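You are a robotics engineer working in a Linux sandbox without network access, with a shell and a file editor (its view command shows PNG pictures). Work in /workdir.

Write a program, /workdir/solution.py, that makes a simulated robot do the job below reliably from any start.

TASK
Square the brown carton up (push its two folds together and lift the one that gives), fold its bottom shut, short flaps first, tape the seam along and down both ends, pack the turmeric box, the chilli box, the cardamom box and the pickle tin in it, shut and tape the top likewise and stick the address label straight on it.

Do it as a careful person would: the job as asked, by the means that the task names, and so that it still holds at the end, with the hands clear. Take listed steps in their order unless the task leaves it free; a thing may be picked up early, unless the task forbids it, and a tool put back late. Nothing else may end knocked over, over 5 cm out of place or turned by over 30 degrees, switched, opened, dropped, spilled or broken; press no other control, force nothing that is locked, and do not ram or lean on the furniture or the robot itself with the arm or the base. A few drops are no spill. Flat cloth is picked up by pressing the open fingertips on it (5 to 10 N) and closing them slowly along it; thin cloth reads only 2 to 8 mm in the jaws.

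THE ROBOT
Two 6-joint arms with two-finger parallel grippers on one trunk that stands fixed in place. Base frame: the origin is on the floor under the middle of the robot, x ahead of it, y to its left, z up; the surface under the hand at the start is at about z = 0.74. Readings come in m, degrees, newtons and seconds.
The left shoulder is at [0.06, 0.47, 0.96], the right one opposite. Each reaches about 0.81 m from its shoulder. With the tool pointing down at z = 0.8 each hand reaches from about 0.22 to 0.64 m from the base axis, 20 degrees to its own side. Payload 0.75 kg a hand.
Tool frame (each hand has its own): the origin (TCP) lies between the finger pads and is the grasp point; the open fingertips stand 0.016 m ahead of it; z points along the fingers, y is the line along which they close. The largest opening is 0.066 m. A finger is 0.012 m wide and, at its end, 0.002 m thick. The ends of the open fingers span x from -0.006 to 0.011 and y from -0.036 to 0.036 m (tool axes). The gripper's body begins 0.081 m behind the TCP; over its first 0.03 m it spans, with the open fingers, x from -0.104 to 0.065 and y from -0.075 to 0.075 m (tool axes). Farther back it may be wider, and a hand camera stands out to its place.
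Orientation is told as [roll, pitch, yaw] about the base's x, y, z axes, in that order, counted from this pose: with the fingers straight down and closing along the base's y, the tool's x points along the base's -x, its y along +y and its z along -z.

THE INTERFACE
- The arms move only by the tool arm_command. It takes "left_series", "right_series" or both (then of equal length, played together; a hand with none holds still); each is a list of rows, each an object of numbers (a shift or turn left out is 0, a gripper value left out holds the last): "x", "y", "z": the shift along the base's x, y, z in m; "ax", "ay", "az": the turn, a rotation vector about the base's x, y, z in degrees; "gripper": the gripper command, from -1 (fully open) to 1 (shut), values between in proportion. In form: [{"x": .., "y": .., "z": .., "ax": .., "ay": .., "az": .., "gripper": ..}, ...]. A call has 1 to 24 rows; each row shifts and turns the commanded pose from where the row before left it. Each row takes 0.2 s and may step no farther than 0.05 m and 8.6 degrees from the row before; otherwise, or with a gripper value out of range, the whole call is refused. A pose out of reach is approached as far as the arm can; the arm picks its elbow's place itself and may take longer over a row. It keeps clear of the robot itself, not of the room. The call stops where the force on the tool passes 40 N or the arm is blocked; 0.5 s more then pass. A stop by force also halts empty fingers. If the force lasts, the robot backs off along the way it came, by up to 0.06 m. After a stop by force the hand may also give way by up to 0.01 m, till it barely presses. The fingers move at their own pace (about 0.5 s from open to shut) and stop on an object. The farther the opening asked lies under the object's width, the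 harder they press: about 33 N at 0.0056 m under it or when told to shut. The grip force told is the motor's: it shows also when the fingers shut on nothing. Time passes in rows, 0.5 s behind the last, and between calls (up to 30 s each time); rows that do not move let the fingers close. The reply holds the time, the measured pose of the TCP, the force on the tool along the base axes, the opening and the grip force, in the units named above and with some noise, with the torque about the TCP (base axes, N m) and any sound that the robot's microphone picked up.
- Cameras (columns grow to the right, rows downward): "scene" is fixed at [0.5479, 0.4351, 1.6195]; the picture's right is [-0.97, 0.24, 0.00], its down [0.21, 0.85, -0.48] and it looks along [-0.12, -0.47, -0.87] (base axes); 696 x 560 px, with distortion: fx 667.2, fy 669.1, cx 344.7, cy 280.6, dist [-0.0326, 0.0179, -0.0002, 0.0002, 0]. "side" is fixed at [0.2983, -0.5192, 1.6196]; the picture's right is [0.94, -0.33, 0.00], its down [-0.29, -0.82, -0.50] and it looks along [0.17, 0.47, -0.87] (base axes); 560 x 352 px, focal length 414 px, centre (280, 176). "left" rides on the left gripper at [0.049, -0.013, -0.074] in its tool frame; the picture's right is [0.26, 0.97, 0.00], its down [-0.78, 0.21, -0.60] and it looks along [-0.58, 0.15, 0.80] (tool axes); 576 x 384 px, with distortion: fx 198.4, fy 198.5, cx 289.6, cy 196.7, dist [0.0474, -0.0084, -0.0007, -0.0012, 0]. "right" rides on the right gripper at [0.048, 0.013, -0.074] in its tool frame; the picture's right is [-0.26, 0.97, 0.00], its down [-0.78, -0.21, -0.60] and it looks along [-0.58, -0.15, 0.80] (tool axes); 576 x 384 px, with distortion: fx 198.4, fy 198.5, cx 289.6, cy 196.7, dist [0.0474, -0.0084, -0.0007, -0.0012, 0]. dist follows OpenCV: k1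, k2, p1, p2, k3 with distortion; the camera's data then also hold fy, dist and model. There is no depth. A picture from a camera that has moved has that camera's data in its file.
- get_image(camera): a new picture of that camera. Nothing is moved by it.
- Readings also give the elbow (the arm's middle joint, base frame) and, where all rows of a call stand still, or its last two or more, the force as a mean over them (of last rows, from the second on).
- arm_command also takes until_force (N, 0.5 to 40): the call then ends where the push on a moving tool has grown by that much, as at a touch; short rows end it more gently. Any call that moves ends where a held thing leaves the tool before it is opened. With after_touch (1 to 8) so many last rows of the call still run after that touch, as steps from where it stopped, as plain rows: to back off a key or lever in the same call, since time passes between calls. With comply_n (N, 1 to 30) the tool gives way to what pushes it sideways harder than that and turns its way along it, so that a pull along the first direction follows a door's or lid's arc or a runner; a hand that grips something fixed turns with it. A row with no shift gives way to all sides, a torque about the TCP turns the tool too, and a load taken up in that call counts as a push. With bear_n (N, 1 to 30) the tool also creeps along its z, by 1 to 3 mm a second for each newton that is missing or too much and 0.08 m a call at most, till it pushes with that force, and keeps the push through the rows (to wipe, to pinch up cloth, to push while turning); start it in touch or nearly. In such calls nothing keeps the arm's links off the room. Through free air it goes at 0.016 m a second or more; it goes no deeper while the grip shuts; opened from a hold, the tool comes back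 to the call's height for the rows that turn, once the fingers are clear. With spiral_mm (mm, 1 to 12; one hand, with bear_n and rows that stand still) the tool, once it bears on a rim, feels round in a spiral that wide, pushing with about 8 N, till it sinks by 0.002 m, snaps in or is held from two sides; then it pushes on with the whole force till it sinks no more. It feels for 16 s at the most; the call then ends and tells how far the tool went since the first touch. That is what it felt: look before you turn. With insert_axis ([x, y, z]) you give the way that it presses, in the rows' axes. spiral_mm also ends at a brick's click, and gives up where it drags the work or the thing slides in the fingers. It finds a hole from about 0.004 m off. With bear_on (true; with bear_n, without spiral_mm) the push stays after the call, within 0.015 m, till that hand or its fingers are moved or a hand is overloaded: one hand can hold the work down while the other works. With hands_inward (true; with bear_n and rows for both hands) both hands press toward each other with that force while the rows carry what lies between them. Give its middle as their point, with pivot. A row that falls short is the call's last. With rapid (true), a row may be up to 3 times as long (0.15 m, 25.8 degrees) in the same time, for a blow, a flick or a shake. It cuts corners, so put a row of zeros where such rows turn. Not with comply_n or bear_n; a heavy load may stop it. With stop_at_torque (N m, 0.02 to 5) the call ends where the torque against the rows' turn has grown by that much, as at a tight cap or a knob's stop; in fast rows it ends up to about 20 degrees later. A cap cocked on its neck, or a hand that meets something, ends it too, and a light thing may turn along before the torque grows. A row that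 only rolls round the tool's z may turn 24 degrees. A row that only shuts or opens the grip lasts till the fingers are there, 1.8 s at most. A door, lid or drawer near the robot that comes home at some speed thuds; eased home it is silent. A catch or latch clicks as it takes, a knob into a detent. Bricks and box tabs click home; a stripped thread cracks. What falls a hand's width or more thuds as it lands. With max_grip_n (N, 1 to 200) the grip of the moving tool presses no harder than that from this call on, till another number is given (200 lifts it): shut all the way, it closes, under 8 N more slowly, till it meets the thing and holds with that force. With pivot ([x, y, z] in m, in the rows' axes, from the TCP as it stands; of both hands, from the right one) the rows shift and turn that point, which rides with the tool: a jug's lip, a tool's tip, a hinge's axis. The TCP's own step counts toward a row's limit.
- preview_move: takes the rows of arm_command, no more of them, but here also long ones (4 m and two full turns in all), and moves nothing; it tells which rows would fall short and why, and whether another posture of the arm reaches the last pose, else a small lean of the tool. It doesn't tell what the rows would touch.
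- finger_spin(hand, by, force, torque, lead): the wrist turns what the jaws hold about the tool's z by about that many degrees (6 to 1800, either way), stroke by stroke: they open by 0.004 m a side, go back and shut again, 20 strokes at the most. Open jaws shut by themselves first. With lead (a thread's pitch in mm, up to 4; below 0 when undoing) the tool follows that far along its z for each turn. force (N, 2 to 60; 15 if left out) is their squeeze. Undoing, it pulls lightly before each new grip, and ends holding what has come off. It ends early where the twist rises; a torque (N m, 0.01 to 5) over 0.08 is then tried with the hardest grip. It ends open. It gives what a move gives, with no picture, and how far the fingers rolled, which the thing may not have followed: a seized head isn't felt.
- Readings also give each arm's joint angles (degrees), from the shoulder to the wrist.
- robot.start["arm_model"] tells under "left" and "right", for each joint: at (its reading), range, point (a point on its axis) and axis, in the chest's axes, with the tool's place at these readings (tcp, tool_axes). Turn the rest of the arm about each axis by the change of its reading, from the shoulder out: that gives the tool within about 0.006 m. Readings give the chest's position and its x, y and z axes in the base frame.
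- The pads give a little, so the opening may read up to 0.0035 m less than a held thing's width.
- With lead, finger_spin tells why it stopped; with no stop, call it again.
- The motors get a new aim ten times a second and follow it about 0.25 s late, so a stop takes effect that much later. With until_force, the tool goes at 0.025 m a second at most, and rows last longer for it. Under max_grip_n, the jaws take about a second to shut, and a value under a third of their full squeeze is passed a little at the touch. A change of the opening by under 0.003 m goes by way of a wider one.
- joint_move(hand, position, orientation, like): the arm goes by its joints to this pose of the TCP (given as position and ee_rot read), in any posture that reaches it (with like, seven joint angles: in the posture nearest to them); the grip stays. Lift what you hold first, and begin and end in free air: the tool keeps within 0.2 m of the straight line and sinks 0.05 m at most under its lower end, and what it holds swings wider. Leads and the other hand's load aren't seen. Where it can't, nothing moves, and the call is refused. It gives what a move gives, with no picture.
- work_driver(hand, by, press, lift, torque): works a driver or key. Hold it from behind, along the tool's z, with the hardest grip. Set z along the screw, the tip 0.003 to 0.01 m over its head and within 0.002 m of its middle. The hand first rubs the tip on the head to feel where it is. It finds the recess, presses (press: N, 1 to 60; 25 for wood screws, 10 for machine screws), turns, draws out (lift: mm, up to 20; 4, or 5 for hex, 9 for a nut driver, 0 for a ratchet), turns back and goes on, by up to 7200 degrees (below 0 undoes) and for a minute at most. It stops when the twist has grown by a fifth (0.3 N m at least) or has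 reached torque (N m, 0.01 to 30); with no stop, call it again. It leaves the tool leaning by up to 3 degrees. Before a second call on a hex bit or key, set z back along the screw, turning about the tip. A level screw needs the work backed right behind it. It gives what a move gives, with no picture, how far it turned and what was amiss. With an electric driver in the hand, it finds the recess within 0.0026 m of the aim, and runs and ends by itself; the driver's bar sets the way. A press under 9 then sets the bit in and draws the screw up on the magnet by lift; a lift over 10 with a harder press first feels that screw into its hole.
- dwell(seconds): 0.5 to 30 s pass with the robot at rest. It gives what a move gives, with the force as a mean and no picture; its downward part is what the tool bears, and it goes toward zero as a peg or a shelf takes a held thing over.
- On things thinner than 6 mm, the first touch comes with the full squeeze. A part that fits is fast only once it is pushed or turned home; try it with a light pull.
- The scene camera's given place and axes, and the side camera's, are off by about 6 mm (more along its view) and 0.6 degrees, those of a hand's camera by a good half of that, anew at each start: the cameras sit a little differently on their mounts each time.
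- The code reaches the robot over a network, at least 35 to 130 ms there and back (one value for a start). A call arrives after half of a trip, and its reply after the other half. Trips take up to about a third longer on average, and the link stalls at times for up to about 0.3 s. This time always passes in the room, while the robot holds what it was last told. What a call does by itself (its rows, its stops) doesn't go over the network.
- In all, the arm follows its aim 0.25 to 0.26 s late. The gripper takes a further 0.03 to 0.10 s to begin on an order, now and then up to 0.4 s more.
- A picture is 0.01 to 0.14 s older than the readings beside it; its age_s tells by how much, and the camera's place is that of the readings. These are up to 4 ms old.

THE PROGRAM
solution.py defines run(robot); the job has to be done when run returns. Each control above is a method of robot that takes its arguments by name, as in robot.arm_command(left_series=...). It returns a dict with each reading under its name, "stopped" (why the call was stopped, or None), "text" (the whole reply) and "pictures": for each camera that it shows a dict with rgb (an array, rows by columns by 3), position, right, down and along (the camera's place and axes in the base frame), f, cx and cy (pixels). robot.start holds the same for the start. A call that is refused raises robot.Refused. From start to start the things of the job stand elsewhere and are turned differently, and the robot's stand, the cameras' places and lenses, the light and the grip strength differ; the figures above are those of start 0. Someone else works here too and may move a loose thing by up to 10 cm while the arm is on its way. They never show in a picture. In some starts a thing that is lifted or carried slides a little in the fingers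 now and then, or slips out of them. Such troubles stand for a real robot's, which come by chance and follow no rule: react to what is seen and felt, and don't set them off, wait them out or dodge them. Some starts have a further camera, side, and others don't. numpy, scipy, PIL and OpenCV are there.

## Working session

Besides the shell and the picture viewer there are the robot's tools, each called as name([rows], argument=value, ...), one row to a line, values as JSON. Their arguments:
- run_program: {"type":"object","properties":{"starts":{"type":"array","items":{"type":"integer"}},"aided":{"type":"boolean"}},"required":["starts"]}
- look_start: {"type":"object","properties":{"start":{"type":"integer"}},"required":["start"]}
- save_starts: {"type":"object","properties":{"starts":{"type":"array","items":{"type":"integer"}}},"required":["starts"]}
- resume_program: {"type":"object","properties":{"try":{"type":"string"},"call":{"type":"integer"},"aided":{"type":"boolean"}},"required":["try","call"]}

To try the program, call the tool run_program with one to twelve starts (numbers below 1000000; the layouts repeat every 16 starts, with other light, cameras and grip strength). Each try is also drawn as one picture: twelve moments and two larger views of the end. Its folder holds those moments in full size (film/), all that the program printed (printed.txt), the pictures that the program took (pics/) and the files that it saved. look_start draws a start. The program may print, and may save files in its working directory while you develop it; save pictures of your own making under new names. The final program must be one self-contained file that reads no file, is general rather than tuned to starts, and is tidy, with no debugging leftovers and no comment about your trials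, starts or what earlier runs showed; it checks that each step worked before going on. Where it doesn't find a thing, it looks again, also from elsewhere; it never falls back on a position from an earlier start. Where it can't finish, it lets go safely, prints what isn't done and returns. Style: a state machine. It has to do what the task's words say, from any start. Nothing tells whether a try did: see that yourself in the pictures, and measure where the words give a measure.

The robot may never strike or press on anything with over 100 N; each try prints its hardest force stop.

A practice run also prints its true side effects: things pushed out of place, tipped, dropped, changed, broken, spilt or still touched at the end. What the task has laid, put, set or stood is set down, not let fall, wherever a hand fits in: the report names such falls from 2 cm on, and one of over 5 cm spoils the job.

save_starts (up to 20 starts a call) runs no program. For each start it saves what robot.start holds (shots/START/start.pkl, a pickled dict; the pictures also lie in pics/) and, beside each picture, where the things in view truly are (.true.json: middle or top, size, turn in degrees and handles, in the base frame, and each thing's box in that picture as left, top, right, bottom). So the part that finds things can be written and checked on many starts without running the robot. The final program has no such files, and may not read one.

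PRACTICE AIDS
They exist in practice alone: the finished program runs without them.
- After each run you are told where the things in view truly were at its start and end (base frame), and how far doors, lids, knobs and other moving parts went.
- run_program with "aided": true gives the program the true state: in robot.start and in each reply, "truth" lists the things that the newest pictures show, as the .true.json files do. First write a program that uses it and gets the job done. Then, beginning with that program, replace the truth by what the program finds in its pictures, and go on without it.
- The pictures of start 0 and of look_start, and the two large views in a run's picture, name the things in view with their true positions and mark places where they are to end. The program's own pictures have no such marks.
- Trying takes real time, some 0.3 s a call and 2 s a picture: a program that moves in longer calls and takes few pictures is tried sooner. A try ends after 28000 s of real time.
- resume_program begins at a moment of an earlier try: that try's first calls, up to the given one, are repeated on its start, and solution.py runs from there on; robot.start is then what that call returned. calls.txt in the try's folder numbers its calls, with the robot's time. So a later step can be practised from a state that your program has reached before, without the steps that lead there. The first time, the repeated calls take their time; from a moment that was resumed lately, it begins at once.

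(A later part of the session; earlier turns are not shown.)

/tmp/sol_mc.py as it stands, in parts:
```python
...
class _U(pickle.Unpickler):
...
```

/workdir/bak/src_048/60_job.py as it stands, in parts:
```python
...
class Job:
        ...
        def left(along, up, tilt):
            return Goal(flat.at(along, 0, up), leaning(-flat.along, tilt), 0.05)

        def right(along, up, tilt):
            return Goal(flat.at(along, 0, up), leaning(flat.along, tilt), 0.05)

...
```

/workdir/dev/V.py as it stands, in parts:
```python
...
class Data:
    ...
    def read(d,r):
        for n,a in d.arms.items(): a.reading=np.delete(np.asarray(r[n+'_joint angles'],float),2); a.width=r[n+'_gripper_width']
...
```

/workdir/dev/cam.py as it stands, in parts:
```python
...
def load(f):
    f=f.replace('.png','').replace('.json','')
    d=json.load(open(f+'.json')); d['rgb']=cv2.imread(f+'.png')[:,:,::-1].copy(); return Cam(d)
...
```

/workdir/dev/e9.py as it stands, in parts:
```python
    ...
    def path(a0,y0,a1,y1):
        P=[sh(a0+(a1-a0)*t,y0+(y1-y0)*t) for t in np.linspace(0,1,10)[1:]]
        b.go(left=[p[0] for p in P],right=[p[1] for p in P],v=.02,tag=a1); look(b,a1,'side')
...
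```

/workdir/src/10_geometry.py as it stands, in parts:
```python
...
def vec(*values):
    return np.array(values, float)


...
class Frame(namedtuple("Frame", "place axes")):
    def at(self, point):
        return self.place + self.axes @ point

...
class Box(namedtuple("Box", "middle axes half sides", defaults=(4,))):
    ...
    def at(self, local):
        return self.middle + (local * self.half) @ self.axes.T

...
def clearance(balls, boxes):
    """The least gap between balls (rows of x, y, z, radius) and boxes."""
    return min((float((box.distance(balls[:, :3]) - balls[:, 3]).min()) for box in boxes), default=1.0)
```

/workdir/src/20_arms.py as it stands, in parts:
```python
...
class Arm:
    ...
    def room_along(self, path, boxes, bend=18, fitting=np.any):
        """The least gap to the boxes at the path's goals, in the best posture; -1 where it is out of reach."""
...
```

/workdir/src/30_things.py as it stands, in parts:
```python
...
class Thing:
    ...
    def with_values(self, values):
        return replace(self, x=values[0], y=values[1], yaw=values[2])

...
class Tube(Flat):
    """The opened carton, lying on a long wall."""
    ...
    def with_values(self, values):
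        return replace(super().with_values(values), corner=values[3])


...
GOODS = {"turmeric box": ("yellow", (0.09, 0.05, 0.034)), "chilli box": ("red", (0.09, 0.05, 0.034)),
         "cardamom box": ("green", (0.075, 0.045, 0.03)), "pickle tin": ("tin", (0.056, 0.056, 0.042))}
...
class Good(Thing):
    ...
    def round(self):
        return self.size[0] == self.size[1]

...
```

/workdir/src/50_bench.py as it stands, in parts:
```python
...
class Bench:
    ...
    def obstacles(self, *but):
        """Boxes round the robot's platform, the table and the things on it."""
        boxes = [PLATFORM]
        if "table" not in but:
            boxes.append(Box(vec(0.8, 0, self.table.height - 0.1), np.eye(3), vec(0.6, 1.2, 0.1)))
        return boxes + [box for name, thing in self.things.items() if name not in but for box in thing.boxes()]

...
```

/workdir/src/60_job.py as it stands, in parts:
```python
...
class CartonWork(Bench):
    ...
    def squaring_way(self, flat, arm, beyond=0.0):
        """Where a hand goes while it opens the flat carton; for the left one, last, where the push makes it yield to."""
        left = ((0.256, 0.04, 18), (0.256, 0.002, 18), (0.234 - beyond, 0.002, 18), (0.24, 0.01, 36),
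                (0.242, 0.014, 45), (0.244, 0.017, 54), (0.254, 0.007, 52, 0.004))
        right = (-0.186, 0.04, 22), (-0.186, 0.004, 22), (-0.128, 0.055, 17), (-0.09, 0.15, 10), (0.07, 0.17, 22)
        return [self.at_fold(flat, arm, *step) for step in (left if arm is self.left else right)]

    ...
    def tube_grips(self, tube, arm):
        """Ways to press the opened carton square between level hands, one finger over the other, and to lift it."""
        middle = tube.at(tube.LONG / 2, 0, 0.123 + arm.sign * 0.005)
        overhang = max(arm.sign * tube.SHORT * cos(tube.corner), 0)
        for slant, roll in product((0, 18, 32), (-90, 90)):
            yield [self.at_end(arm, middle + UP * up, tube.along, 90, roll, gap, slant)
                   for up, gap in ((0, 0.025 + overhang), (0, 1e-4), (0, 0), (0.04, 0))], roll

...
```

```bash
cd /workdir && sed -n 401,790p src/60_job.py
```

```text
    def turn_over(self):
        """Take the carton by its ends, roll it over in the air and stand it on its bottom for packing."""
        c, new = self.carton, self.packing_place

        def plan(arm):
            goal, roll = partial(self.at_end, arm), 90 + arm.sign * 90
            first, last = c.at(0, 0, -0.068), new.at(0, 0, 0.068 - c.DEPTH)
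            high, tilt = (c.foot + new.foot) / 2 + UP * 0.21, 66 - arm.sign * 11
            yield ([goal(first, c.along, tilt, roll, gap) for gap in (0.03, 1e-4, 0)]
                   + [goal(first + UP * 0.03, c.along, tilt + 5, roll)]
                   + [goal(high, new.along, 90, roll - rolled) for rolled in (0, 90, 180)]
                   + [goal(last + UP * up, new.along, 45 + up * 100, roll - 180, gap)
                      for up, gap in ((0.05, 0), (0, 0), (0, 0.02))])
        self.carry_carton(plan, new)


# ---------------------------------------------------------------- the tape

class TapeWork(Bench):
    """Taking the tape gun, drawing it along the seam and putting it back."""
    PUSH, HARDER = 6.5, 8.5  # of the roller on the card: at first, and where the tape has not taken
    # Postures with its nose down; held any flatter, its weight turns it in the jaws.
    HANGING = vec(6, 24, 76, -88, 105, 100), vec(0, -15, 112, -78, -30, 78)
    # Its lean and skew on the left end, where the hand comes near the robot's platform; the flattest first.
    SLANTS = (92, 0), (86, 0), (86, 8), (80, 0), (80, 8), (76, 8), (72, 8), (70, 8), (64, 8), (54, 8)

    def gun_grips(self, gun, slid=0.0, droops=(0.0,)):
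        """Ways down to the gun's handle, and up again with its nose trailing on the table till it hangs."""
        first = gun.frame.at(gun.GRIP - AHEAD * slid)
        last = vec(0.45, min(first[1], -0.55), first[2])
        for droop, aside in product(droops, range(0, 25, 4)):
            yaw, path = gun.yaw + aside, []
            for a in range(0, 73, 12):
                nose = heading(yaw + (bearing(last - self.right.shoulder) + 79 - yaw) * (a / 72) ** 1.5)
                tilt, up = a + 4 - droop * a / 72, (0.197 + slid) * sin(a) - 0.02 * (1 - cos(a))
                path.append(Goal(first + (last - first) * min(a / 48, 1) + UP * up,
                                 tool_axes(-nose * sin(tilt) - UP * cos(tilt), nose)))
            yield [Goal(first + UP * 0.07, path[0].axes, 0.05)] + path + [Goal(path[-1].place + UP * 0.06)]

    def seat_gun(self, gun, slip):
        self.jaws = gun.in_jaws(slip)
        self.right.hold(gun, gun.WEIGHT, [(*self.jaws.at(ball[:3]), ball[3]) for ball in gun.BALLS])

    @property
    def gun_slip(self):
        """How far the jaws now are behind the place where they took the handle, and how far the nose droops."""
        nose = self.jaws.axes[:, 0]
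        return Gun.GRIP[0] + self.jaws.place @ nose, np.degrees(np.arcsin(nose[2]))

    def take_gun(self):
        body, arm, gun = self.body, self.right, self.things["gun"]
        if isinstance(gun, FallenGun):
            raise Trouble("the tape gun was not found")
        arm.point = NONE
        path = self.reach_one("gun", arm, partial(self.gun_grips, gun), fitting=wrist_for_gun)
        body.move(right=path[1], step=0.012)
        body.move(right=Goal(opening=0))
        if not 0.015 < arm.width < 0.03:
            raise Trouble("the tape gun is not in the jaws")
        self.gun_home = self.gun_home or replace(gun)
        self.seat_gun(self.things.pop("gun"), np.zeros(6))
        arm.weight = gun.WEIGHT / 2
        body.move(right=path[2:], step=0.02)
        arm.weight = gun.WEIGHT
        for q in self.HANGING:
            body.swing(arm, q)

    def put_gun_back(self):
        """Lay it down at its place; till the top is shut, no nearer than leaves the hand room for the flaps."""
        body, arm, place = self.body, self.right, replace(self.gun_home)
        if not self.carton.upright:
            place.y = min(place.y, -0.545)
        for q in self.HANGING[::-1] if arm.aim[4] < 0 else ():
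            body.swing(arm, q)
        arm.point = NONE
        slid, droop = self.gun_slip
        chosen = body.choose(arm, self.gun_grips(place, slid, (droop, droop / 2, 0)), "carton", wrist_for_gun)
        if not chosen:
            raise Trouble("the tape gun's place is out of reach")
        path, q = chosen
        body.swing(arm, plan_lines({arm: path}, {arm: q})[-1][arm][0])
        body.correct(arm)
        body.move(right=[goal.shifted(UP * 0.01) for goal in path[-2:0:-1]], step=0.015)
        arm.hold(None)
        self.things["gun"] = place
        body.move(right=path[1], step=0.004)
        body.move(right=Goal(opening=0.05))
        body.move(right=path[0], step=0.02)
        arm.point = FINGERTIP

    def tip_fallen_gun(self):
        """Push it from its edge onto its side, with a rising stroke so that it does not slide."""
        gun = self.things["gun"]

        def plan():
            hub = gun.frame.at(gun.HUB)
            for side, tilt in product((1, -1), (0, 20, 35, 50)):
                axes = leaning(heading(bearing(hub - self.right.shoulder)), tilt)
                yield [Goal(hub + gun.frame.axes[:, 2] * side * out + UP * up, axes, 0.002)
                       for out, up in ((0.06, 0.13), (0.06, 0.01), (0.04, 0.01), (-0.035, 0.05), (-0.035, 0.13))]
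        self.body.move(right=self.reach_one("gun", self.right, plan)[1:], step=0.008)

    def fallen_gun_grips(self):
        """Ways to take it by the handle's end, so that it swings nose down between the jaws."""
        gun = self.things["gun"]
        for tilt, aside in product((0, 20, -20), (0, 12, -12)):
            towards = heading(gun.yaw + gun.roll + aside)
            axes = leaning(towards, tilt)
            first = gun.foot + gun.frame.axes @ gun.END + UP * 0.023 + axes @ FINGERTIP
            yield [Goal(first + UP * 0.09, axes, 0.05), Goal(first), Goal(first + UP * 0.1),
                   Goal(vec(0.4, -0.55, gun.table + gun.LENGTH + 0.034), leaning(towards, 0))]

    def pick_up_fallen_gun(self):
        """Lift it till it hangs, and lay it down at its place."""
        body, arm, gun, home = self.body, self.right, self.things["gun"], self.gun_home
        last, nose = home.frame.at(gun.END), heading(home.yaw)

        def laying(short):
            return [Goal(last + nose * (gun.LENGTH * (1 - cos(a)) - short * min(a / 30, 1)) + UP * (gun.LENGTH * sin(a) + up),
                         leaning(nose, a * 0.55))
                    for a, up in [(74, 0.04)] + [(a, -0.003) for a in np.linspace(74, 0, 9)]] + [Goal(last + UP * 0.08)]
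        path = self.reach_one("gun", arm, self.fallen_gun_grips, fitting=wrist_down)
        body.move(right=path[1], step=0.012)
        body.move(right=Goal(opening=0))
        if not 0.015 < arm.width < 0.03:
            raise Trouble("the tape gun is not in the jaws")
        arm.hold(self.things.pop("gun"), gun.WEIGHT, (0, 0, 0.17, 0.06))
        body.move(right=path[2:], step=0.015)
        arm.point = NONE
        path = body.approach(arm, map(laying, (0, 0.04, 0.08, 0.12)), "gun", wrist_down)
        body.move(right=path[1:-2], step=0.012)
        arm.hold(None)
        self.things["gun"] = FallenGun(*home.values, home.table)
        body.move(right=path[-2], step=0.006)
        body.move(right=Goal(opening=0.05))
        body.move(right=path[-1], step=0.02)
        arm.point = FINGERTIP

    def see_gun_in_hand(self):
        """See how the gun sits in the jaws, and make its roller the hand's working point."""
        arm, hand, views = self.right, self.right.hand, self.eyes.look(*self.arms)
        found = max((fit(lambda values: arm.held.solids(hand.carrying(Gun.in_jaws(values))), (slid, 0, 0, 0, turned, 0),
                         (0.006, 0.001, 0.004, 1, 6, 1), views, (0.02, 0.015, 0.01, 0.005, 0.003))
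                     for slid, turned in ((0, 0), (0, -15), (0.025, 10), (0.06, 0), (0.09, 0))), key=lambda seat: seat.merit)
        self.seat_gun(arm.held, found.values)
        if found.support < 0.2 or arm.width < 0.015 or self.gun_slip[0] > 0.035:
            raise Trouble("the tape gun does not sit in the jaws")
        arm.point = self.jaws.at(Gun.ROLLER)

    def roller(self, along, up, lean, push_along=0.0, push_up=0.0, skew=0):
        """The gun with its roller in the seam's plane, flat to the card, and its handle leaning towards the left end.

        High up, a drooping gun stays askew, since righting it would stretch the wrist.
        """
        c = self.carton
        skew -= 0 if c.upright else max(self.gun_slip[1] - 5, 0) * cos(lean)
        nose = -UP * cos(lean) - c.along * sin(lean)
        axes = np.column_stack([nose, np.cross(-c.across, nose), -c.across])
        axes = about_z((c.corner - 90) * abs(sin(lean))) @ turn(c.along * skew) @ axes
        return Goal(c.at(along, 0, up), axes @ self.jaws.axes.T, None, c.along * push_along + UP * push_up)

    def roll_up(self, push):
        """Up the right end and over its edge.

        Rolling wrenches the gun in the jaws unless it lies nearly flat. Where the table leaves no room for that, it dabs.
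        """
        if self.carton.upright:
            steps = [(along, up, lean, force) for up, lean in ((-0.03, -64), (-0.019, -71), (-0.009, -77))
                     for along, force in ((-0.14, 0), (-0.136, push), (-0.14, 0))][:-1]
        else:
            steps = [(-0.136, -0.038, -84, push), (-0.136, -0.008, -84, push, 1)]
        steps = [(-0.16, *steps[0][1:3]), *steps, (-0.134, 0.01, -84, 4, 1), (-0.128, 0.03, -84)]
        return [self.roller(*step) for step in steps]

    def roll_down(self, push, first=0):
        """Over the left edge to a stand-off, onto that end, down it, and away over the blade; from its first-th step on."""
        def way(lean, skew):
            roller, skewed, flat = self.roller, partial(self.roller, skew=skew), min(lean + 9, 92)
            low = skewed(0.136, -0.058 if lean > 70 else -0.038, lean, -push - 1.5, -1.5)
            return [roller(0.124, 0.018, 8, 2, -8), roller(0.14, 0.02, 14, 2), roller(0.162, 0.02, 25), roller(0.162, 0.002, 50),
                    skewed(0.149, -0.011, flat), skewed(0.136, -0.011, flat, -push, -1), low, low.pushing(NONE),
                    roller(0.14, -0.038, 38), roller(0.16, -0.05, 14), roller(0.19, -0.055, 14), roller(0.195, 0.06, 20)]
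        return self.right.first_possible([way(*slant)[first:] for slant in self.SLANTS], self.obstacles("carton"))

    def hold_beside_seam(self):
        """The left hand makes way for the gun and holds the carton down by its far flap, well inside its corner."""
        body, c = self.body, self.carton
        on = Goal(c.at(0.065, 0.063, 0.011))
        aside = self.left.first_possible(
            [Goal(c.at(0.08, 0, 0.03)), Goal(c.at(0.09, 0.067, 0.035), leaning(-heading(c.yaw + slant), 63), 0.01),
             on.shifted(UP * 0.009), on.pushing(-UP * 18), Goal(c.at(0.053, 0.063, 0))] for slant in range(46, 75, 2))
        body.move(left=aside[:2])
        body.correct(self.left)
        body.move(left=aside[2:4], step=0.01)

    def tape_right_end(self):
        body, push = self.body, self.PUSH
        self.reach_one("carton", self.right, lambda: [self.roll_up(push)])
        for _ in range(3):
            self.see_gun_in_hand()
            way, body.heard = self.roll_up(push), ""
            body.move(right=way[0], step=0.01)
            body.correct(self.right)
            body.move(right=way[1:], step=0.005)
            if body.heard.endswith("rip"):
                return
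            if not body.heard:
                push = self.HARDER
            body.move(right=self.right.by(-self.carton.along * 0.035))
        raise Trouble("the tape does not take on the right end")

    def land_roller(self, along):
        """Bring the roller down on the seam; gives how high it then rides over the rim."""
        self.body.move(right=self.roller(along, 0.03, 8), step=0.01)
        self.body.correct(self.right)
        self.body.move(right=[self.roller(along, 0.018, 8), self.roller(along + 0.003, 0.018, 8, 1, -9)], step=0.005)
        return self.right.now.place[2] - self.carton.rim

    def tape_seam(self, push):
        body, c, arm, roller = self.body, self.carton, self.right, self.roller
        body.move(right=[roller(-0.12, 0.034, 8), roller(-0.106, 0.032, 8)])
        self.see_gun_in_hand()
        top = self.land_roller(-0.106)
        if top < 0.006:
            raise Trouble("the roller slid off the edge")
        body.move(right=[roller(along, top, 7, 1, -4.5 - push) for along in (-0.1, -0.015)], step=0.008)
        self.see_gun_in_hand()
        if abs((arm.now.place - c.foot) @ c.across) > 0.006:
            body.move(right=[arm.by(NONE), arm.by(UP * 0.012)], step=0.006)
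            self.land_roller(-0.018)
        self.hold_beside_seam()
        body.move(right=[roller(along, top, 7, 1, -4.5 - push) for along in (-0.005, 0.1)], step=0.008)

    def tape_left_end(self, push):
        """Roll down it and cut; tells whether the tape has snapped before the cut."""
        body, left = self.body, self.left
        body.move(right=self.roll_down(push)[:4], step=0.006)
        self.see_gun_in_hand()
        way = self.roll_down(push, 3)
        body.move(right=way[:2], step=0.006)
        body.correct(self.right)
        body.move(left.goal.pushing(left.push + self.carton.along * 3), way[2], step=0.004)
        snapped = "snap" in body.heard
        body.move(right=way[3], step=0.005)
        body.move(right=way[4:], step=0.012)
        return snapped

    def draw_tape(self, push):
        """Lay one strip up the right end, along the seam and down the left end; tells whether it snapped on the way."""
        self.tape_right_end()
        self.body.heard = ""
        self.tape_seam(push)
        snapped = self.tape_left_end(push)
        self.carton.flaps[:] = 90
        self.body.move(left=[self.left.by(NONE), self.left.by(UP * 0.02), self.left.back(0.1)])
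        self.body.rest(self.left)
        self.body.move(right=[self.roller(along, 0.055, 8) for along in (0.17, -0.15)])
        return snapped

    def look_at_ends(self):
        c = self.carton
        for arm in self.arms:
            self.body.approach(arm, [[Goal(c.at(-arm.sign * 0.155, 0, 0.05 if c.flaps.max() > 20 else 0.125),
                                           leaning(arm.sign * c.along, tilt), WIDE)] for tilt in (28, 35, 42, 50)])
        views = self.eyes.look(*self.arms)
        self.see("carton", views=views)
        return views

    @staticmethod
    def tape_tint(views, start, end, outwards):
        """How far the tint of a face stands out from the card beside it, at places along a line; NaN where hidden."""
        line = np.linspace(start, end, 5 + int(norm(end - start) / 0.016))
        points = line[:, None] + np.outer((-0.045, -0.01, 0.01, 0.045), unit(np.cross(end - start, outwards)))
        return np.fmax.reduce([view.tint_step(points, outwards) for view in views])

    def tape_gaps(self):
        """Look at both ends and the seam; gives the places that show bare card where the tape belongs."""
        views, c = self.look_at_ends(), self.carton
        top, end, left = c.STEP + c.BOARD / 2, (c.LENGTH + c.BOARD) / 2, heading(c.yaw + c.corner)
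        places = {"the right end": (c.at(-end, 0, -0.028), c.at(-end, 0, -0.006), -left, 0.035),
                  "the left end": (c.at(end, 0, -0.028), c.at(end, 0, -0.006), left, 0.035),
                  "the seam": (c.at(-0.11, 0, top), c.at(0.11, 0, top), UP, 0.2)}
        gaps = []
        for name, (*line, least) in places.items():
            tint = self.tape_tint(views, *line)
            if np.sum(tint < np.fmax.reduce(tint / 3, initial=least)) > 1:
                gaps.append(name)
        c.flaps[:] = 90
        if gaps:
            self.recognise("carton", views)
        return gaps

    def taped_side(self):
        """Where the tape's ends show the shut bottom to be: 0 below, 90 ahead, 180 above and -90 behind."""
        views, c = self.look_at_ends(), self.carton

        def tint(side):
            spoke, left = heading(c.yaw + c.corner - 90) * sin(side) - UP * cos(side), heading(c.yaw + c.corner)
            middles = {sign: c.foot + UP * 0.092 + c.along * sign * (c.LENGTH + c.BOARD) / 2 for sign in (1, -1)}
            lines = [(middle + spoke * 0.06, middle + spoke * 0.08, sign * left) for sign, middle in middles.items()]
            return sum(np.sort(np.nan_to_num(self.tape_tint(views, *line)))[-2] for line in lines)
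        return max((0, 90, 180, -90), key=lambda side: max(tint(side), 0.1))


# ---------------------------------------------------------------- the label

class LabelWork(Bench):
    """Taking the label from the feeder and sticking it on the near top flap."""

    @staticmethod
    def label_grip(middle, yaw, skew, side, back, up):
        """The fingers, nearly level, on the free end of a label that lies flat at `middle`."""
        return Goal(middle - heading(yaw) * (0.043 + back) + UP * up,
                    tool_axes(heading(yaw + skew) * cos(15) - UP * sin(15), heading(yaw + skew + 90 * side)))

    def label_spot(self, along=0.0):
        return self.carton.at(along, -0.041, Carton.STEP + Carton.BOARD / 2)

    def laying(self, hold):
        """The hand's way down with the label, and away from it."""
        return [self.label_grip(self.label_spot(), self.carton.yaw - 90, *hold, back, up) for back, up in
                ((-0.011, 0.08), (-0.011, 0.048), (-0.005, 0.03), (-0.002, 0.016), (0.038, 0.016), (0.07, 0.056))]

    def take_label(self):
        body, arm, feeder = self.body, self.left, self.things["feeder"]

        def plan(hold):
            way = [self.label_grip(feeder.foot + UP * feeder.HEIGHT, feeder.yaw, *hold, back, up)
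                   for back, up in ((0.035, 0), (0, 0), (0.015, 0.012), (0.04, 0.07))]
            return [[way[0]._replace(opening=0.03)] + way[1:]]
        holds = [(skew, side) for skew in (0, -20, 20, -35) for side in (1, -1)]
        rooms = [arm.room_along(plan(hold)[0], self.obstacles("feeder", "table"), 0)
                 if body.choose(arm, [self.laying(hold)], "carton") else -1 for hold in holds]
        hold = holds[np.argmax(np.minimum(rooms, 0.008))]
        towards = heading(bearing(feeder.foot - arm.shoulder))
        self.reach_one("feeder", arm, lambda: [[Goal(feeder.foot + UP * 0.17 - towards * back, leaning(towards, 35), WIDE)]
                                               for back in (0.04, 0.08)])
        path = body.approach(arm, plan(hold), "feeder")
        body.move(left=path[1], step=0.008)
        body.move(left=Goal(opening=0))
        body.move(left=path[2:], step=0.008)
        arm.hold("label", 0.0, (0, 0, 0.075, 0.04))
        self.grip = hold

    def see_label(self, root, yaw, droop, spread):
        """Fit the label's shift, droop and turn about a point near its free end."""
        def build(values):
            axes = about_z(yaw + values[4]) @ about_y(values[3])
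            return [("paper", Box(root + values[:3] + axes[:, 0] * 0.043, axes, Feeder.LABEL / 2))]
        return fit(build, (0, 0, 0, droop, 0), spread, self.eyes.look(self.right), (0.024, 0.014, 0.008, 0.004))

    def stick_label(self, hold):
        """Lay it down, hold it with the right hand while the left lets go, and press it on; gives how askew it is."""
        body, c = self.body, self.carton

        def dab(along):
            on = Goal(self.label_spot(along), leaning(c.along, 15), 0.05)
            return [on.shifted(UP * 0.015), on, on.pushing(-UP * 8)]
        watching = Goal(self.label_spot(-0.06) + UP * 0.16, leaning(c.along, 35), WIDE)
        body.approach(self.right, [[watching]])
        laying = self.reach_one("carton", self.left, lambda: [self.laying(hold)])
        seen = self.see_label(self.left.now.place, c.yaw - 90, 27, (0.005, 0.005, 0.003, 6, 8))
        if seen.support < 0.25:
            self.left.hold(None)
            raise Trouble("the label is not in the jaws")
        if seen.support > 0.4:
            laying = [Goal(goal.place - seen.values[:3] * vec(1, 1, 0), about_z(-seen.values[4]) @ goal.axes)
                      for goal in laying]
        body.move(left=laying[:-2], step=0.005)
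        body.approach(self.right, [[dab(-0.03)[0].shifted(UP * 0.03)] + dab(-0.03)])
        body.move(right=dab(-0.03), step=0.008)
        self.left.hold(None)
        body.move(left=Goal(opening=0.012))
        body.move(left=laying[-2], step=0.004)
        body.move(left=laying[-1])
        lifted = dab(-0.03)[0]
        for along in (-0.048, -0.012, 0.008, 0.028, 0.048):
            body.move(right=[lifted] + dab(along), step=0.01)
            lifted = dab(along)[0]
        body.move(right=[lifted, watching.shifted(-UP * 0.06)])
        body.rest(self.left)
        self.see("carton")
        seen = self.see_label(self.label_spot(0.043), c.yaw - 90, 0, (0.015, 0.015, 0.001, 1, 10))
        return abs(seen.values[4]) if seen.sure else None
```

```bash
cd /workdir && cat src/70_states.py
```

```text
# ---------------------------------------------------------------- the states

class Job(GoodsWork, CartonWork, TapeWork, LabelWork):
    """The state machine: each state does one step, checks it and gives the next state."""
    STEPS = ("square the carton", "shut and tape the bottom", "pack the goods", "shut and tape the top",
             "stick the label on straight")

    def __init__(self, robot):
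        super().__init__(robot)
        self.done = 0  # of the steps
        self.bendings = 0  # of the carton past square
        self.grip = self.gun_home = self.jaws = None
        self.tape_push, self.snapped = self.PUSH, False
        self.stuck = set()  # goods for which no other place was found

    def find_things(self):
        self.survey()
        return self.make_room

    def make_room(self):
        if self.draw_near():
            return self.make_room
        site, in_the_way = self.squaring_site()
        movable = [good for good in in_the_way if good.name not in self.stuck]
        if movable:
            if not self.park(movable, self.goods_keep_out(site)):
                self.stuck.update(good.name for good in movable)
        elif site is not self.carton:
            self.body.rest(self.left)
            self.drag("carton", self.right, site.foot - self.carton.foot)
        else:
            return self.square_up
        return self.make_room

    def square_up(self):
        corner = self.carton.corner
        if corner < 9:
            self.open_flat()
        else:
            self.reach_both(lambda arm: [[self.at_folds(self.carton.corner, 0.018, gap)[arm is self.right]
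                                          for gap in (0.03, 0)]])
        self.bendings += 1
        self.bend_square(40 if corner < 9 else corner)
        return self.judge_opening

    def judge_opening(self):
        c = self.carton
        if c.corner < 9:
            self.things["carton"] = Flat(c.x, c.y, c.yaw, c.table)
            return self.make_room
        return self.stand if c.corner > max(73 - 8 * self.bendings, 40) else self.square_up

    def stand(self):
        self.stand_up(self.work_place)
        return self.place_carton

    def place_carton(self):
        c, place = self.carton, self.work_place
        self.done = max(self.done, 1)
        square = c.upright or c.flaps[1] > 80 or abs(c.corner - 90.5) < 3
        if square and norm(c.foot - place.foot) < 0.016 and abs(c.yaw - place.yaw) < 5:
            return self.shut
        self.shift_carton(place)
        return self.place_carton

    def shut(self):
        long_flaps = self.carton.flaps[2:]
        if long_flaps.max() < 20:
            self.fold_short_flaps()
        if long_flaps.min() < 45:
            self.fold_long_flaps()
        else:
            self.press_long_flaps()
        self.hold_long_flaps()
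        return self.tape

    def tape(self):
        self.take_gun()
        self.see_gun_in_hand()
        slid, droop = self.gun_slip
        if slid > 0.02 or abs(droop) > 16:
            print("The tape gun has shifted in the jaws.")
            self.put_gun_back()
            return self.tape
        self.snapped = self.draw_tape(self.tape_push)
        self.put_gun_back()
        return self.check_tape

    def fetch_gun(self):
        gun = self.things["gun"]
        clear = clearance(vec((*gun.frame.at(gun.END), 0.1)), self.obstacles("gun", "table")) > 0
        if gun.roll % 180:
            self.tip_fallen_gun()
        elif clear and self.body.choose(self.right, self.fallen_gun_grips(), "gun", wrist_down):
            self.pick_up_fallen_gun()
        else:
            self.drag("gun", self.right, unit(vec(0.45, -0.58, gun.table) - gun.foot) * 0.09)
        return self.recover

    def check_tape(self):
        self.bring_back(self.work_place)
        gaps = self.tape_gaps()
        if gaps or self.snapped:
            print("No tape on %s." % " and ".join(gaps) if gaps else "The tape is not in one piece.")
            self.tape_push = self.HARDER
            return self.place_carton
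        self.done += 1
        return self.label if self.carton.upright else self.turn

    def turn(self):
        self.bring_back(self.work_place)
        self.turn_over()
        return self.check_turn

    def check_turn(self):
        c, side = self.carton, self.taped_side()
        c.upright, c.flaps = not side, np.full(4, 90.0 if side else 0.0)
        if side == 180:
            return self.turn
        if side:
            self.stand_up(self.packing_place, side // 90)
            return self.check_turn
        return self.pack

    def pack(self):
        """The two large boxes go to the left end, the other two goods to the middle."""
        for good in self.goods:
            if good.fallen and self.carton.patch()[1].distance(good.foot + UP * 0.02) < 0:
                del self.things[good.name]
        goods, count = sorted(self.goods, key=lambda good: good.y), len(GOODS) - len(self.goods)
        if not goods:
            self.done = 3
            return self.place_carton
        if self.bring_back(self.packing_place):
            return self.pack
        due = [good for good in goods if good.size.max() > 0.08 and count < 2] or goods
        hold, along = (Hold(28, behind=0.015), 0.057) if count < 2 else (Hold(10), -0.008)
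        turned = next(filter(None, (self.packing_grip(good, hold) for good in due)), None)
        if turned:
            self.body.rest(self.left)
            if self.lift_good(self.right, turned, hold):
                self.put_inside(along, (-1) ** count)
        elif not self.hand_over(due, hold) and not self.draw_near():
            keep_out = np.array([(self.carton.x - 0.03, 0.03, self.table.height, 0.05)]), due[0].boxes()
            if not self.park([good for good in goods if good is not due[0] and self.in_the_way(good, keep_out, 0.028)],
                             keep_out):
                raise Trouble("the %s cannot be taken" % due[0].name)
        return self.pack

    def label(self):
        if not self.left.held:
            self.bring_back(self.work_place)
            self.take_label()
        askew = self.stick_label(self.grip)
        if askew is not None and askew < 8:
            self.done = 5
        self.body.rest(self.right)
        return None

    def let_go(self, keep=()):
        """Put down what the hands hold, and take them clear."""
        body = self.body
        body.take(body.robot.dwell(seconds=0.5))
        for arm in self.arms if self.right.held else self.arms[::-1]:
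            held = arm.held
            x, y, _ = arm.hand.place
            if isinstance(held, Good) and arm.width < 0.012:
                self.things[held.name] = replace(held, x=x, y=y, fallen=True)
            elif isinstance(held, FallenGun) or isinstance(held, Gun) and arm.width < 0.012:
                self.things["gun"] = FallenGun(x, y, 0, held.table)
            elif isinstance(held, Gun):
                away = unit((arm.now.place - self.carton.foot) * vec(1, 1, 0)) * 0.03
                body.rest(self.left)
                body.retreat(arm, [arm.by(away), arm.by(away + UP * 0.1)], [arm.by(UP * 0.1)])
                self.put_gun_back()
            elif isinstance(held, Good):
                body.retreat(arm, [arm.by(UP * 0.2)], [arm.by(UP * 0.1)])
                self.put_down(arm, held)
            if held not in keep:
                arm.hold(None)
                arm.point = FINGERTIP
                body.move_one(arm, Goal(arm.goal.place, None, min(arm.width + 0.02, WIDE)), may_stop=True)
            if np.abs(arm.aim - body.REST).max() > 10:
                body.retreat(arm, [arm.back(0.07)], [arm.back(0.03)])
        body.rest(*self.arms)

    def recover(self):
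        """Come clear, see how things stand, and go on from there."""
        self.let_go(keep=("label",))
        if not self.things:
            return self.find_things
        lost, c = self.look_round(), self.carton
        if "carton" in lost:
            raise Trouble("the carton was not found")
        gun, home = self.things["gun"], self.gun_home
        if isinstance(gun, FallenGun) and "gun" not in lost:
            if gun.roll or norm(gun.foot - home.foot) > 0.03 or abs(wrap(gun.yaw - home.yaw)) > 12:
                return self.fetch_gun
            self.things["gun"] = Gun(gun.x, gun.y, wrap(gun.yaw), gun.table)
        if isinstance(c, Flat):
            return self.judge_opening
        if self.done == 2:
            return self.pack if len(self.goods) < len(GOODS) else self.check_turn
        if self.done == 4:
            return self.label
        return self.check_tape if c.taped else self.place_carton


def run(robot):
    job, visits = Job(robot), Counter()
    state, mishaps = job.find_things, (Trouble, robot.Refused, LookupError, ValueError)
    while state:
        visits[state, job.done] += 1
        if visits[state, job.done] > (20 if state in (job.make_room, job.pack) else 10):
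            break
        try:
            state = state()
        except mishaps as trouble:
            print("Trouble in %s: %s." % (state.__name__, trouble))
            state = job.recover
    if state:
        try:
            job.let_go()
        except mishaps as trouble:
            print("The hands are not clear: %s." % trouble)
    print("Not done: %s." % "; ".join(job.STEPS[job.done:]) if job.done < len(job.STEPS) else "The job is done.")
```

```bash
cd /workdir && ls runs | tail -14; for s in 91 93 94 100; do d=$(ls -d runs/075*_$s* 2>/dev/null| head -1); echo "== $s $d"; cat $d/printed.txt | tail -5; grep -n "XX\|!!" $d/log.txt | head -10; done; cat /tmp/dry/103/log.txt | head -40
```

```text
074_start87
074_start88
075_start100
075_start89
075_start90
075_start91
075_start92
075_start93
075_start94
075_start95
075_start96
075_start97
075_start98
075_start99
== 91 
== 93 
== 94 
== 100 
== find_things call 0 t 0.0 cpu 0
  table (739 304 331) [array([ 1.3, -0.7,  0.4, -2.9,  2.6, -3.8]), array([-0.8, -0.3, -1.1,  2.1, -3.8, -3.2])] 
    carton Flat (483 -325) yaw -11.3 
    feeder Feeder (582 165) yaw -17.8 
    gun Gun (479 -646) yaw -2.7 
    turmeric box Good (399 243) yaw 103.2 
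    chilli box Good (376 132) yaw 26.7 
    cardamom box Good (403 26) yaw 28.6 
    pickle tin Good (561 -14) yaw 0.0
== make_room call 42 t 66.0 cpu 0
  XX Trouble('there is no room to open the carton') ['make_room:2152', 'squaring_site:1554']
== recover call 42 t 66.0 cpu 1
   m 44 let_go:2311 | r (336 -442 1172) e(0 0 0) F[0 0 -1] w66.0 q5=80 T0.01
   m 45 let_go:2311 | l (313 453 1151) e(0 0 0) F[0 0 0] w66.0 q5=80 T0.05
== judge_opening call 64 t 83.2 cpu 1
== make_room call 64 t 83.2 cpu 1
  XX Trouble('there is no room to open the carton') ['make_room:2152', 'squaring_site:1554']
== recover call 64 t 83.2 cpu 1
   m 66 let_go:2311 | r (324 -447 1155) e(0 0 0) F[0 0 -1] w66.0 q5=83 T0.01
   m 67 let_go:2311 | l (324 447 1155) e(0 0 0) F[0 0 0] w66.0 q5=77 T0.05
== judge_opening call 86 t 100.4 cpu 1
== make_room call 86 t 100.4 cpu 1
  XX Trouble('there is no room to open the carton') ['make_room:2152', 'squaring_site:1554']
== recover call 86 t 100.4 cpu 1
   m 88 let_go:2311 | r (324 -447 1155) e(0 0 0) F[0 0 -1] w66.0 q5=83 T0.01
   m 89 let_go:2311 | l (324 447 1155) e(0 0 0) F[0 0 0] w66.0 q5=77 T0.05
== judge_opening call 108 t 117.6 cpu 1
== make_room call 108 t 117.6 cpu 1
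  XX Trouble('there is no room to open the carton') ['make_room:2152', 'squaring_site:1554']
== recover call 108 t 117.6 cpu 1
   m 110 let_go:2311 | r (324 -447 1155) e(0 0 0) F[0 0 -1] w66.0 q5=83 T0.01
   m 111 let_go:2311 | l (324 447 1155) e(0 0 0) F[0 0 0] w66.0 q5=77 T0.05
== judge_opening call 130 t 134.8 cpu 1
== make_room call 130 t 134.8 cpu 1
  XX Trouble('there is no room to open the carton') ['make_room:2152', 'squaring_site:1554']
== recover call 130 t 134.8 cpu 2
   m 132 let_go:2311 | r (324 -447 1155) e(0 0 0) F[0 0 -1] w66.0 q5=83 T0.01
   m 133 let_go:2311 | l (324 447 1155) e(0 0 0) F[0 0 0] w66.0 q5=77 T0.05
== judge_opening call 152 t 152.0 cpu 2
== make_room call 152 t 152.0 cpu 2cat: /printed.txt: No such file or directory
grep: /log.txt: No such file or directory
cat: /printed.txt: No such file or directory
grep: /log.txt: No such file or directory
cat: /printed.txt: No such file or directory
grep: /log.txt: No such file or directory
cat: /printed.txt: No such file or directory
grep: /log.txt: No such file or directory
```

```bash
cd /workdir && cat src/*.py > /tmp/clean.py && python3 -m pyflakes /tmp/clean.py; awk 'length>120{c++} length>125{d++} END{print c,d}' /tmp/clean.py; awk 'length>125{print NR": "length}' /tmp/clean.py; cat dev/b.sh; cat /tmp/sl.txt; wc /tmp/clean.py
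```

```text
29 8
487: 128
980: 127
1180: 126
1414: 127
1533: 126
1734: 127
1862: 126
1923: 129
#!/bin/bash
# b.sh 'python tail' [run_dir:call ...] : builds solution.py = src + shim + tail (+ embedded checkpoints)
cd /workdir; X=$1; shift; cat src/*.py dev/shim.py > solution.py; if [ -f "$X" ]; then cat $X; else echo "$X"; fi >> solution.py
python3 - "$@" >> solution.py <<'P'
import sys,base64
print('RESUME =',[base64.b64encode(open('/workdir/runs/%s/ck_%s.pkl'%tuple(a.split(':')),'rb').read()).decode() for a in sys.argv[1:]])
P
python3 -m py_compile solution.py
STOP = lambda j,n,k: (n=='recover' and k>5) or j.body.time>1700 or (n=='tape' and k>5)
_rd = TapeWork.roll_down
def _rd1(j, push, first=0):
    w = _rd(j, push, first)
    if first: n = w[3].axes @ j.jaws.axes[:, 0]; log('  slant', round(np.degrees(np.arccos(-n[2]))), round(np.degrees(np.arcsin((w[3].axes @ j.jaws.axes[:, 2])[2]))), round(1000 * (w[3].place[2] - j.carton.rim)))
    return w
TapeWork.roll_down = _rd1
  2355  13785 115891 /tmp/clean.py
python3.13: No module named pyflakes
```

```bash
cd /workdir && for s in 91 93 94 100; do d=runs/075_start$s; echo "== $s $d"; cat $d/printed.txt | tail -5; grep -n "XX\|!!" $d/log.txt | head -10; done; tail -5 /tmp/dry/103/log.txt; ls /tmp/dry/103; cat dev/dry.sh; cat dev/J.py | head -60
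```

```text
== 91 runs/075_start91
Trouble in shut: the carton is not in sight.
The job is done.
85:  XX Trouble('the carton is not in sight') ['shut:2203', 'hold_long_flaps:1740', 'see:1296']
== 93 runs/075_start93
Trouble in tape: a move was stopped.
The job is done.
327:  !! arm_command 544 790.6 stopped in row 9 (right hand): the held thing left the tool; the commanded pose is now the measured one | 
329:  XX Trouble('a move was stopped') ['tape:2207', 'take_gun:1806', 'move:434']
== 94 runs/075_start94
Trouble in pack: a move was stopped.
The job is done.
209:  !! arm_command 351 532.5 stopped in row 4 (left hand): the held thing left the tool; the commanded pose is now the measured one | 
211:  XX Trouble('a move was stopped') ['pack:2272', 'hand_over:1464', 'relocate:1418', 'lift_good:1381', 'move_one:438', 'move:434']
== 100 runs/075_start100
No tape on the left end.
The job is done.
== judge_opening call 152 t 152.0 cpu 2
== make_room call 152 t 152.0 cpu 2
  XX Trouble('there is no room to open the carton') ['make_room:2152', 'squaring_site:1554']
== recover call 152 t 152.0 cpu 2
== END call 152 t 152.0
ck_0.pkl
ck_108.pkl
ck_110.pkl
ck_127.pkl
ck_130.pkl
ck_152.pkl
ck_180.pkl
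ck_225.pkl
ck_232.pkl
ck_244.pkl
ck_251.pkl
ck_253.pkl
ck_266.pkl
ck_269.pkl
ck_276.pkl
ck_284.pkl
ck_291.pkl
ck_296.pkl
ck_297.pkl
ck_309.pkl
ck_315.pkl
ck_327.pkl
ck_328.pkl
ck_340.pkl
ck_346.pkl
ck_358.pkl
ck_359.pkl
ck_371.pkl
ck_377.pkl
ck_389.pkl
ck_393.pkl
ck_402.pkl
ck_42.pkl
ck_420.pkl
ck_436.pkl
ck_443.pkl
ck_486.pkl
ck_488.pkl
ck_495.pkl
ck_54.pkl
ck_551.pkl
ck_558.pkl
ck_64.pkl
ck_67.pkl
ck_80.pkl
ck_86.pkl
ck_92.pkl
log.txt
#!/bin/bash
cd /workdir; export OMP_NUM_THREADS=1 OPENBLAS_NUM_THREADS=1; printf '%s\n' "$@" | xargs -P2 -I{} sh -c 'python3 dev/dry2.py {} 2>&1 | uniq | head -${H:-4} | sed "s/^/{}: /" | cut -c1-330'
exec(open('/workdir/dev/V.py').read())
def job_of(s):
    class R: start=start_of(s); Refused=Exception
    global JOB
    JOB=j=Job(Rec(R)); j.things,j.table,off=_U(open('/workdir/dev/layouts.pkl','rb')).load()[s%16]
    for a,o in zip(j.arms,off): a.offset=o; a.aim=Body.REST
    return j
def ck(run,c=None):
    global JOB
    fs=sorted(glob.glob(f'/workdir/runs/{run}/ck_*.pkl'),key=lambda f:int(f.split('ck_')[1][:-4])); f=fs[-1] if c is None else f'/workdir/runs/{run}/ck_{c}.pkl'
    JOB=j=_U(open(f,'rb')).load()[1]; return j
def views_of(run,j,a,b):
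    o=[]
    for s in shots(run):
        if a<=s['call']<=b:
            for arm in j.arms: arm.reading=np.delete(np.asarray(s['read'][arm.name+'_joint angles'],float),2); arm.width=s['read'][arm.name+'_gripper_width']
            v=View(j.eyes.cameras[s['camera']],s['pic']); v.call=s['call']; v.truth={t['name']:t for t in s['truth'] or []}; o.append(v)
    return o
def logline(run,pat): return [l for l in open(f'/workdir/runs/{run}/log.txt') if pat in l]
def ck_after(run,c):
    cs=sorted(int(f.split('ck_')[1][:-4]) for f in glob.glob(f'/workdir/runs/{run}/ck_*.pkl')); return ck(run,next((k for k in cs if k>=c),cs[-1]))
def faces(run,c,px=1000):
    """rectified right end | top | left end from the views up to call c"""
    j=ck_after(run,c); V=views_of(run,j,c-len(j.eyes.cameras)+1,c); C=j.carton; e=(C.LENGTH+C.BOARD)/2; T=np.arange(-.07,.07,1/px); o=[]
    for P,n in (([(-e,u) for u in np.arange(-.09,.004,1/px)],-C.along),([(a,.006) for a in np.arange(-e,e,1/px)],UP),([(e,u) for u in np.arange(.004,-.09,-1/px)],C.along)):
        G=np.array([C.at(a,0,u) for a,u in P])[None]+T[:,None,None]*C.across
        v=max(V,key=lambda v:unit(v.place-G.mean((0,1)))@n*v.holds(v.project(G)).mean()); im=v.colours(v.project(G)); o+=[im*150/np.median(im[...,0]),np.full((len(T),3,3),255.)]
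    return np.hstack(o)
```

```bash
cd /workdir && cat dev/dry2.py; cat > /tmp/q.py <<'E'
exec(open('/workdir/dev/J.py').read())
j=JOB=_U(open('/tmp/dry/103/ck_42.pkl','rb')).load()[1]
print(j.table, j.things, j.left.offset, j.right.offset)
flat=j.carton
fixed=j.obstacles("carton","table",*GOODS)
margin=0.01
for x in range(-8,4):
    row=[]
    for y in range(-7,9):
        site=flat.with_values(flat.values+vec(x/50,y/50,0))
        rim = np.array([(*site.at(along, ahead, 0.02), 0) for along in np.linspace(-0.17, 0.24, 15) for ahead in (0, 0.1365)])
        s=''
        s+='T' if not min(site.at(along, 0, 0)[0] for along in (-0.17, 0.24)) > j.table.near + 0.04 + margin else '.'
        s+='C' if not clearance(rim, fixed) > 0.008 + margin else '.'
        for arm in j.arms:
            s+=arm.name[0].upper() if not arm.room_along(j.squaring_way(site, arm, 1.5 * margin), fixed, 12 + 300 * margin) > margin / 2 else '.'
            s+=arm.name[0] if not any(arm.room_along(path[:2], fixed, 12) > 0.002 + margin / 2 for path, _ in j.tube_grips(Tube(*site.values, site.table, 70), arm)) else '.'
        row.append(s)
    print('%3d'%(1000*(flat.x+x/50)),' '.join(row))
print([round(1000*(flat.y+y/50)) for y in range(-7,9)])
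E
python3 /tmp/q.py
```

```text
"""dry run of solution.py on a kinematic fake: dry2.py START [START...] or run:call"""
import sys,os,pickle,numpy as np,json,glob,types,traceback,time
arg=sys.argv[1]; D='/tmp/dry/'+arg.replace(':','_'); os.makedirs(D,exist_ok=True); os.chdir(D)
M=types.ModuleType('solution'); sys.modules['solution']=M; M.DRY=True; exec(compile(open('/workdir/solution.py').read(),'/workdir/solution.py','exec'),M.__dict__)
ST=int(arg.split(':')[0].split('start')[-1])
class Fake:
    class Refused(Exception): pass
    def __init__(s):
        s.start=pickle.load(open('/workdir/shots/%d/start.pkl'%(ST%32),'rb'))
        if ':' in arg:
            r,c=arg.split(':'); s.start.update(M._U(open(f'/workdir/runs/{r}/ck_{c}.pkl','rb')).load()[2])
        s.L=dict(s.start); s.A={h:M.Arm(h) for h in ('left','right')}; s.q={h:np.delete(s.start[h+'_joint angles'],2) for h in s.A}
        for a in s.A.values(): a.point=np.zeros(3); a.LOW=a.LOW-4; a.HIGH=a.HIGH+4
        s.c={h:s.A[h].pose(s.q[h]) for h in s.A}
    def arm_command(s,**k):
        names=[f.name for f in traceback.extract_stack()]
        for h,a in s.A.items():
            for r in k.get(h+'_series',[]):
                s.c[h]=M.Goal(s.c[h].place+[r.get(x,0) for x in 'xyz'],M.turn([r.get('a'+x,0) for x in 'xyz'])@s.c[h].axes)
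                P=a.postures(s.c[h])
                if not P: M.log('  !! fake: out of reach',h,M.ii(s.q[h]))
                c=min(P or [s.q[h]],key=lambda q:abs(q-s.q[h]).sum()); s.q[h]=np.clip(s.q[h],c-a.FRICTION,c+a.FRICTION)
                if 'gripper' in r:
                    w=round((1-r['gripper'])*.033,4)
                    if w==0:
                        f=sys._getframe()
                        while f and f.f_code.co_name!='lift_good': f=f.f_back
                        w=f.f_locals['good'].size[1] if f else .0217 if 'take_gun' in names or 'pick_up_fallen_gun' in names else .0024 if 'crease_long_flap' in names else .0065 if 'fold_short_flaps' in names else 0
                    s.L[h+'_gripper_width']=w
            s.L[h+'_joint angles']=list(np.insert(s.q[h],2,0))
        s.L['t']=round(s.L['t']+.2*len(k.get('left_series') or k.get('right_series'))+.8,1); s.L['stopped']=None; s.L['heard']='rip' if 'draw_tape' in names else ''
        return dict(s.L)
    def joint_move(s,hand,like,**k):
        s.q[hand]=np.delete(like,2); s.c[hand]=s.A[hand].pose(s.q[hand]); s.L[hand+'_joint angles']=like; s.L['t']+=2; return dict(s.L)
    def dwell(s,**k): return dict(s.L)
    def get_image(s,**k): s.pics=getattr(s,'pics',0)+1; return {'pictures':s.start.get('pictures')}
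M.ST=ST; exec(open("/workdir/dev/mock.py").read(),M.__dict__)
F=Fake(); M.run(F); print(arg,'dry ok, t',F.L['t'],'pics',F.pics,'cpu %.0f'%time.process_time(), dict(M.SEEN))
Table(height=np.float64(0.7391360072582439), near=np.float64(0.30400000000000016), left=np.float64(0.3313116291840339)) {'carton': Flat(x=np.float64(0.4831134998622797), y=np.float64(-0.32488963791699166), yaw=np.float64(-11.251975923783688), table=np.float64(0.7391360072582439)), 'feeder': Feeder(x=np.float64(0.58159349435766), y=np.float64(0.1652366944465244), yaw=np.float64(-17.842012148039757), table=np.float64(0.7391360072582439)), 'gun': Gun(x=np.float64(0.47868080067573027), y=np.float64(-0.6464364839671926), yaw=np.float64(-2.6825233683016005), table=np.float64(0.7391360072582439)), 'turmeric box': Good(x=np.float64(0.3991095038891253), y=np.float64(0.24331162918403382), yaw=np.float64(103.2060206874664), table=np.float64(0.7391360072582439), name='turmeric box', lie=(0, 1, 2), fallen=False), 'chilli box': Good(x=np.float64(0.37578946557862997), y=np.float64(0.13189128670322936), yaw=np.float64(26.719301615254846), table=np.float64(0.7391360072582439), name='chilli box', lie=(0, 1, 2), fallen=False), 'cardamom box': Good(x=np.float64(0.4030028911076439), y=np.float64(0.025967998120759322), yaw=np.float64(28.592734753970415), table=np.float64(0.7391360072582439), name='cardamom box', lie=(0, 1, 2), fallen=False), 'pickle tin': Good(x=np.float64(0.5606340957967776), y=np.float64(-0.014316413422573926), yaw=np.float64(0.0), table=np.float64(0.7391360072582439), name='pickle tin', lie=(0, 1, 2), fallen=False)} [ 1.2909 -0.6911  0.35   -2.915   2.6045 -3.7813] [-0.8313 -0.3276 -1.1369  2.0722 -3.7699 -3.1766]
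323 TCLl.. TCL... TCL... T.L... T.L... T.L... T.L... T.L... T.L... T..... T..... T..... T..... T..... T..... T...R.
343 TCLl.. TCLl.. TCL... T.L... T.L... T.L... T.L... T.L... T.L... T..... T..... T..... T..... T..... T..... T.....
363 TCLl.. TCLl.. TCL... T.L... T.L... T.L... T.L... T.L... T.L... T.L... T..... T..... T..... T..... T..... T.....
383 TCLl.. TCLl.. T.Ll.. T.L... T.L... T.L... T.L... T.L... T.L... T.L... T.L... T..... T..... T.L... T.L... T.L...
403 .CLl.. .CLl.. ..Ll.. ..L... ..L... ..L... ..L... ..L... ..L... ..L... ..L... ..L... ..L... ..L... ..L... ..L...
423 .CLl.. .CLl.. ..Ll.. ..Ll.. ..L... ..L... ..L... ..L... ..L... ..L... ..L... ..L... ..L... ..L... ..L... ..L...
443 .CLlR. .CLlR. .CLlR. ..Ll.. ..Ll.. ..L... ..L... ..L... ..L... ..L... ..L... ..L... ..L... ..L... ..L... ..L...
463 .CLlR. .CLlR. .CLlR. .CLl.. .CLl.. ..Ll.. ..L... ..L... ..L... ..L... ..L... ..L... ..L... ..L... ..Ll.. ..Ll..
483 .CLlR. .CLlR. .CLlR. .CLl.. .CLl.. ..Ll.. ..Ll.. ..L... ..L... ..L... ..L... ..L... ..Ll.. ..Ll.. ..Ll.. ..Ll..
503 .CLlR. .CLlR. .CLlR. .CLl.. .CLl.. .CLl.. ..Ll.. ..Ll.. ..L... ..L... ..Ll.. ..Ll.. ..Ll.. ..Ll.. ..Ll.. ..Ll..
523 .CLlR. .CLlR. .CLlR. .CLl.. .CLl.. .CLl.. ..Ll.. ..Ll.. ..Ll.. ..L... ..Ll.. ..Ll.. ..Ll.. ..Ll.. ..Ll.. ..Ll..
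543 .CLlR. .CLlR. .CLlR. .CLl.. .CLl.. ..Ll.. ..Ll.. ..Ll.. ..Ll.. ..Ll.. ..Ll.. ..Ll.. ..Ll.. ..Ll.. ..Ll.. ..Ll..
[-465, -445, -425, -405, -385, -365, -345, -325, -305, -285, -265, -245, -225, -205, -185, -165]
```

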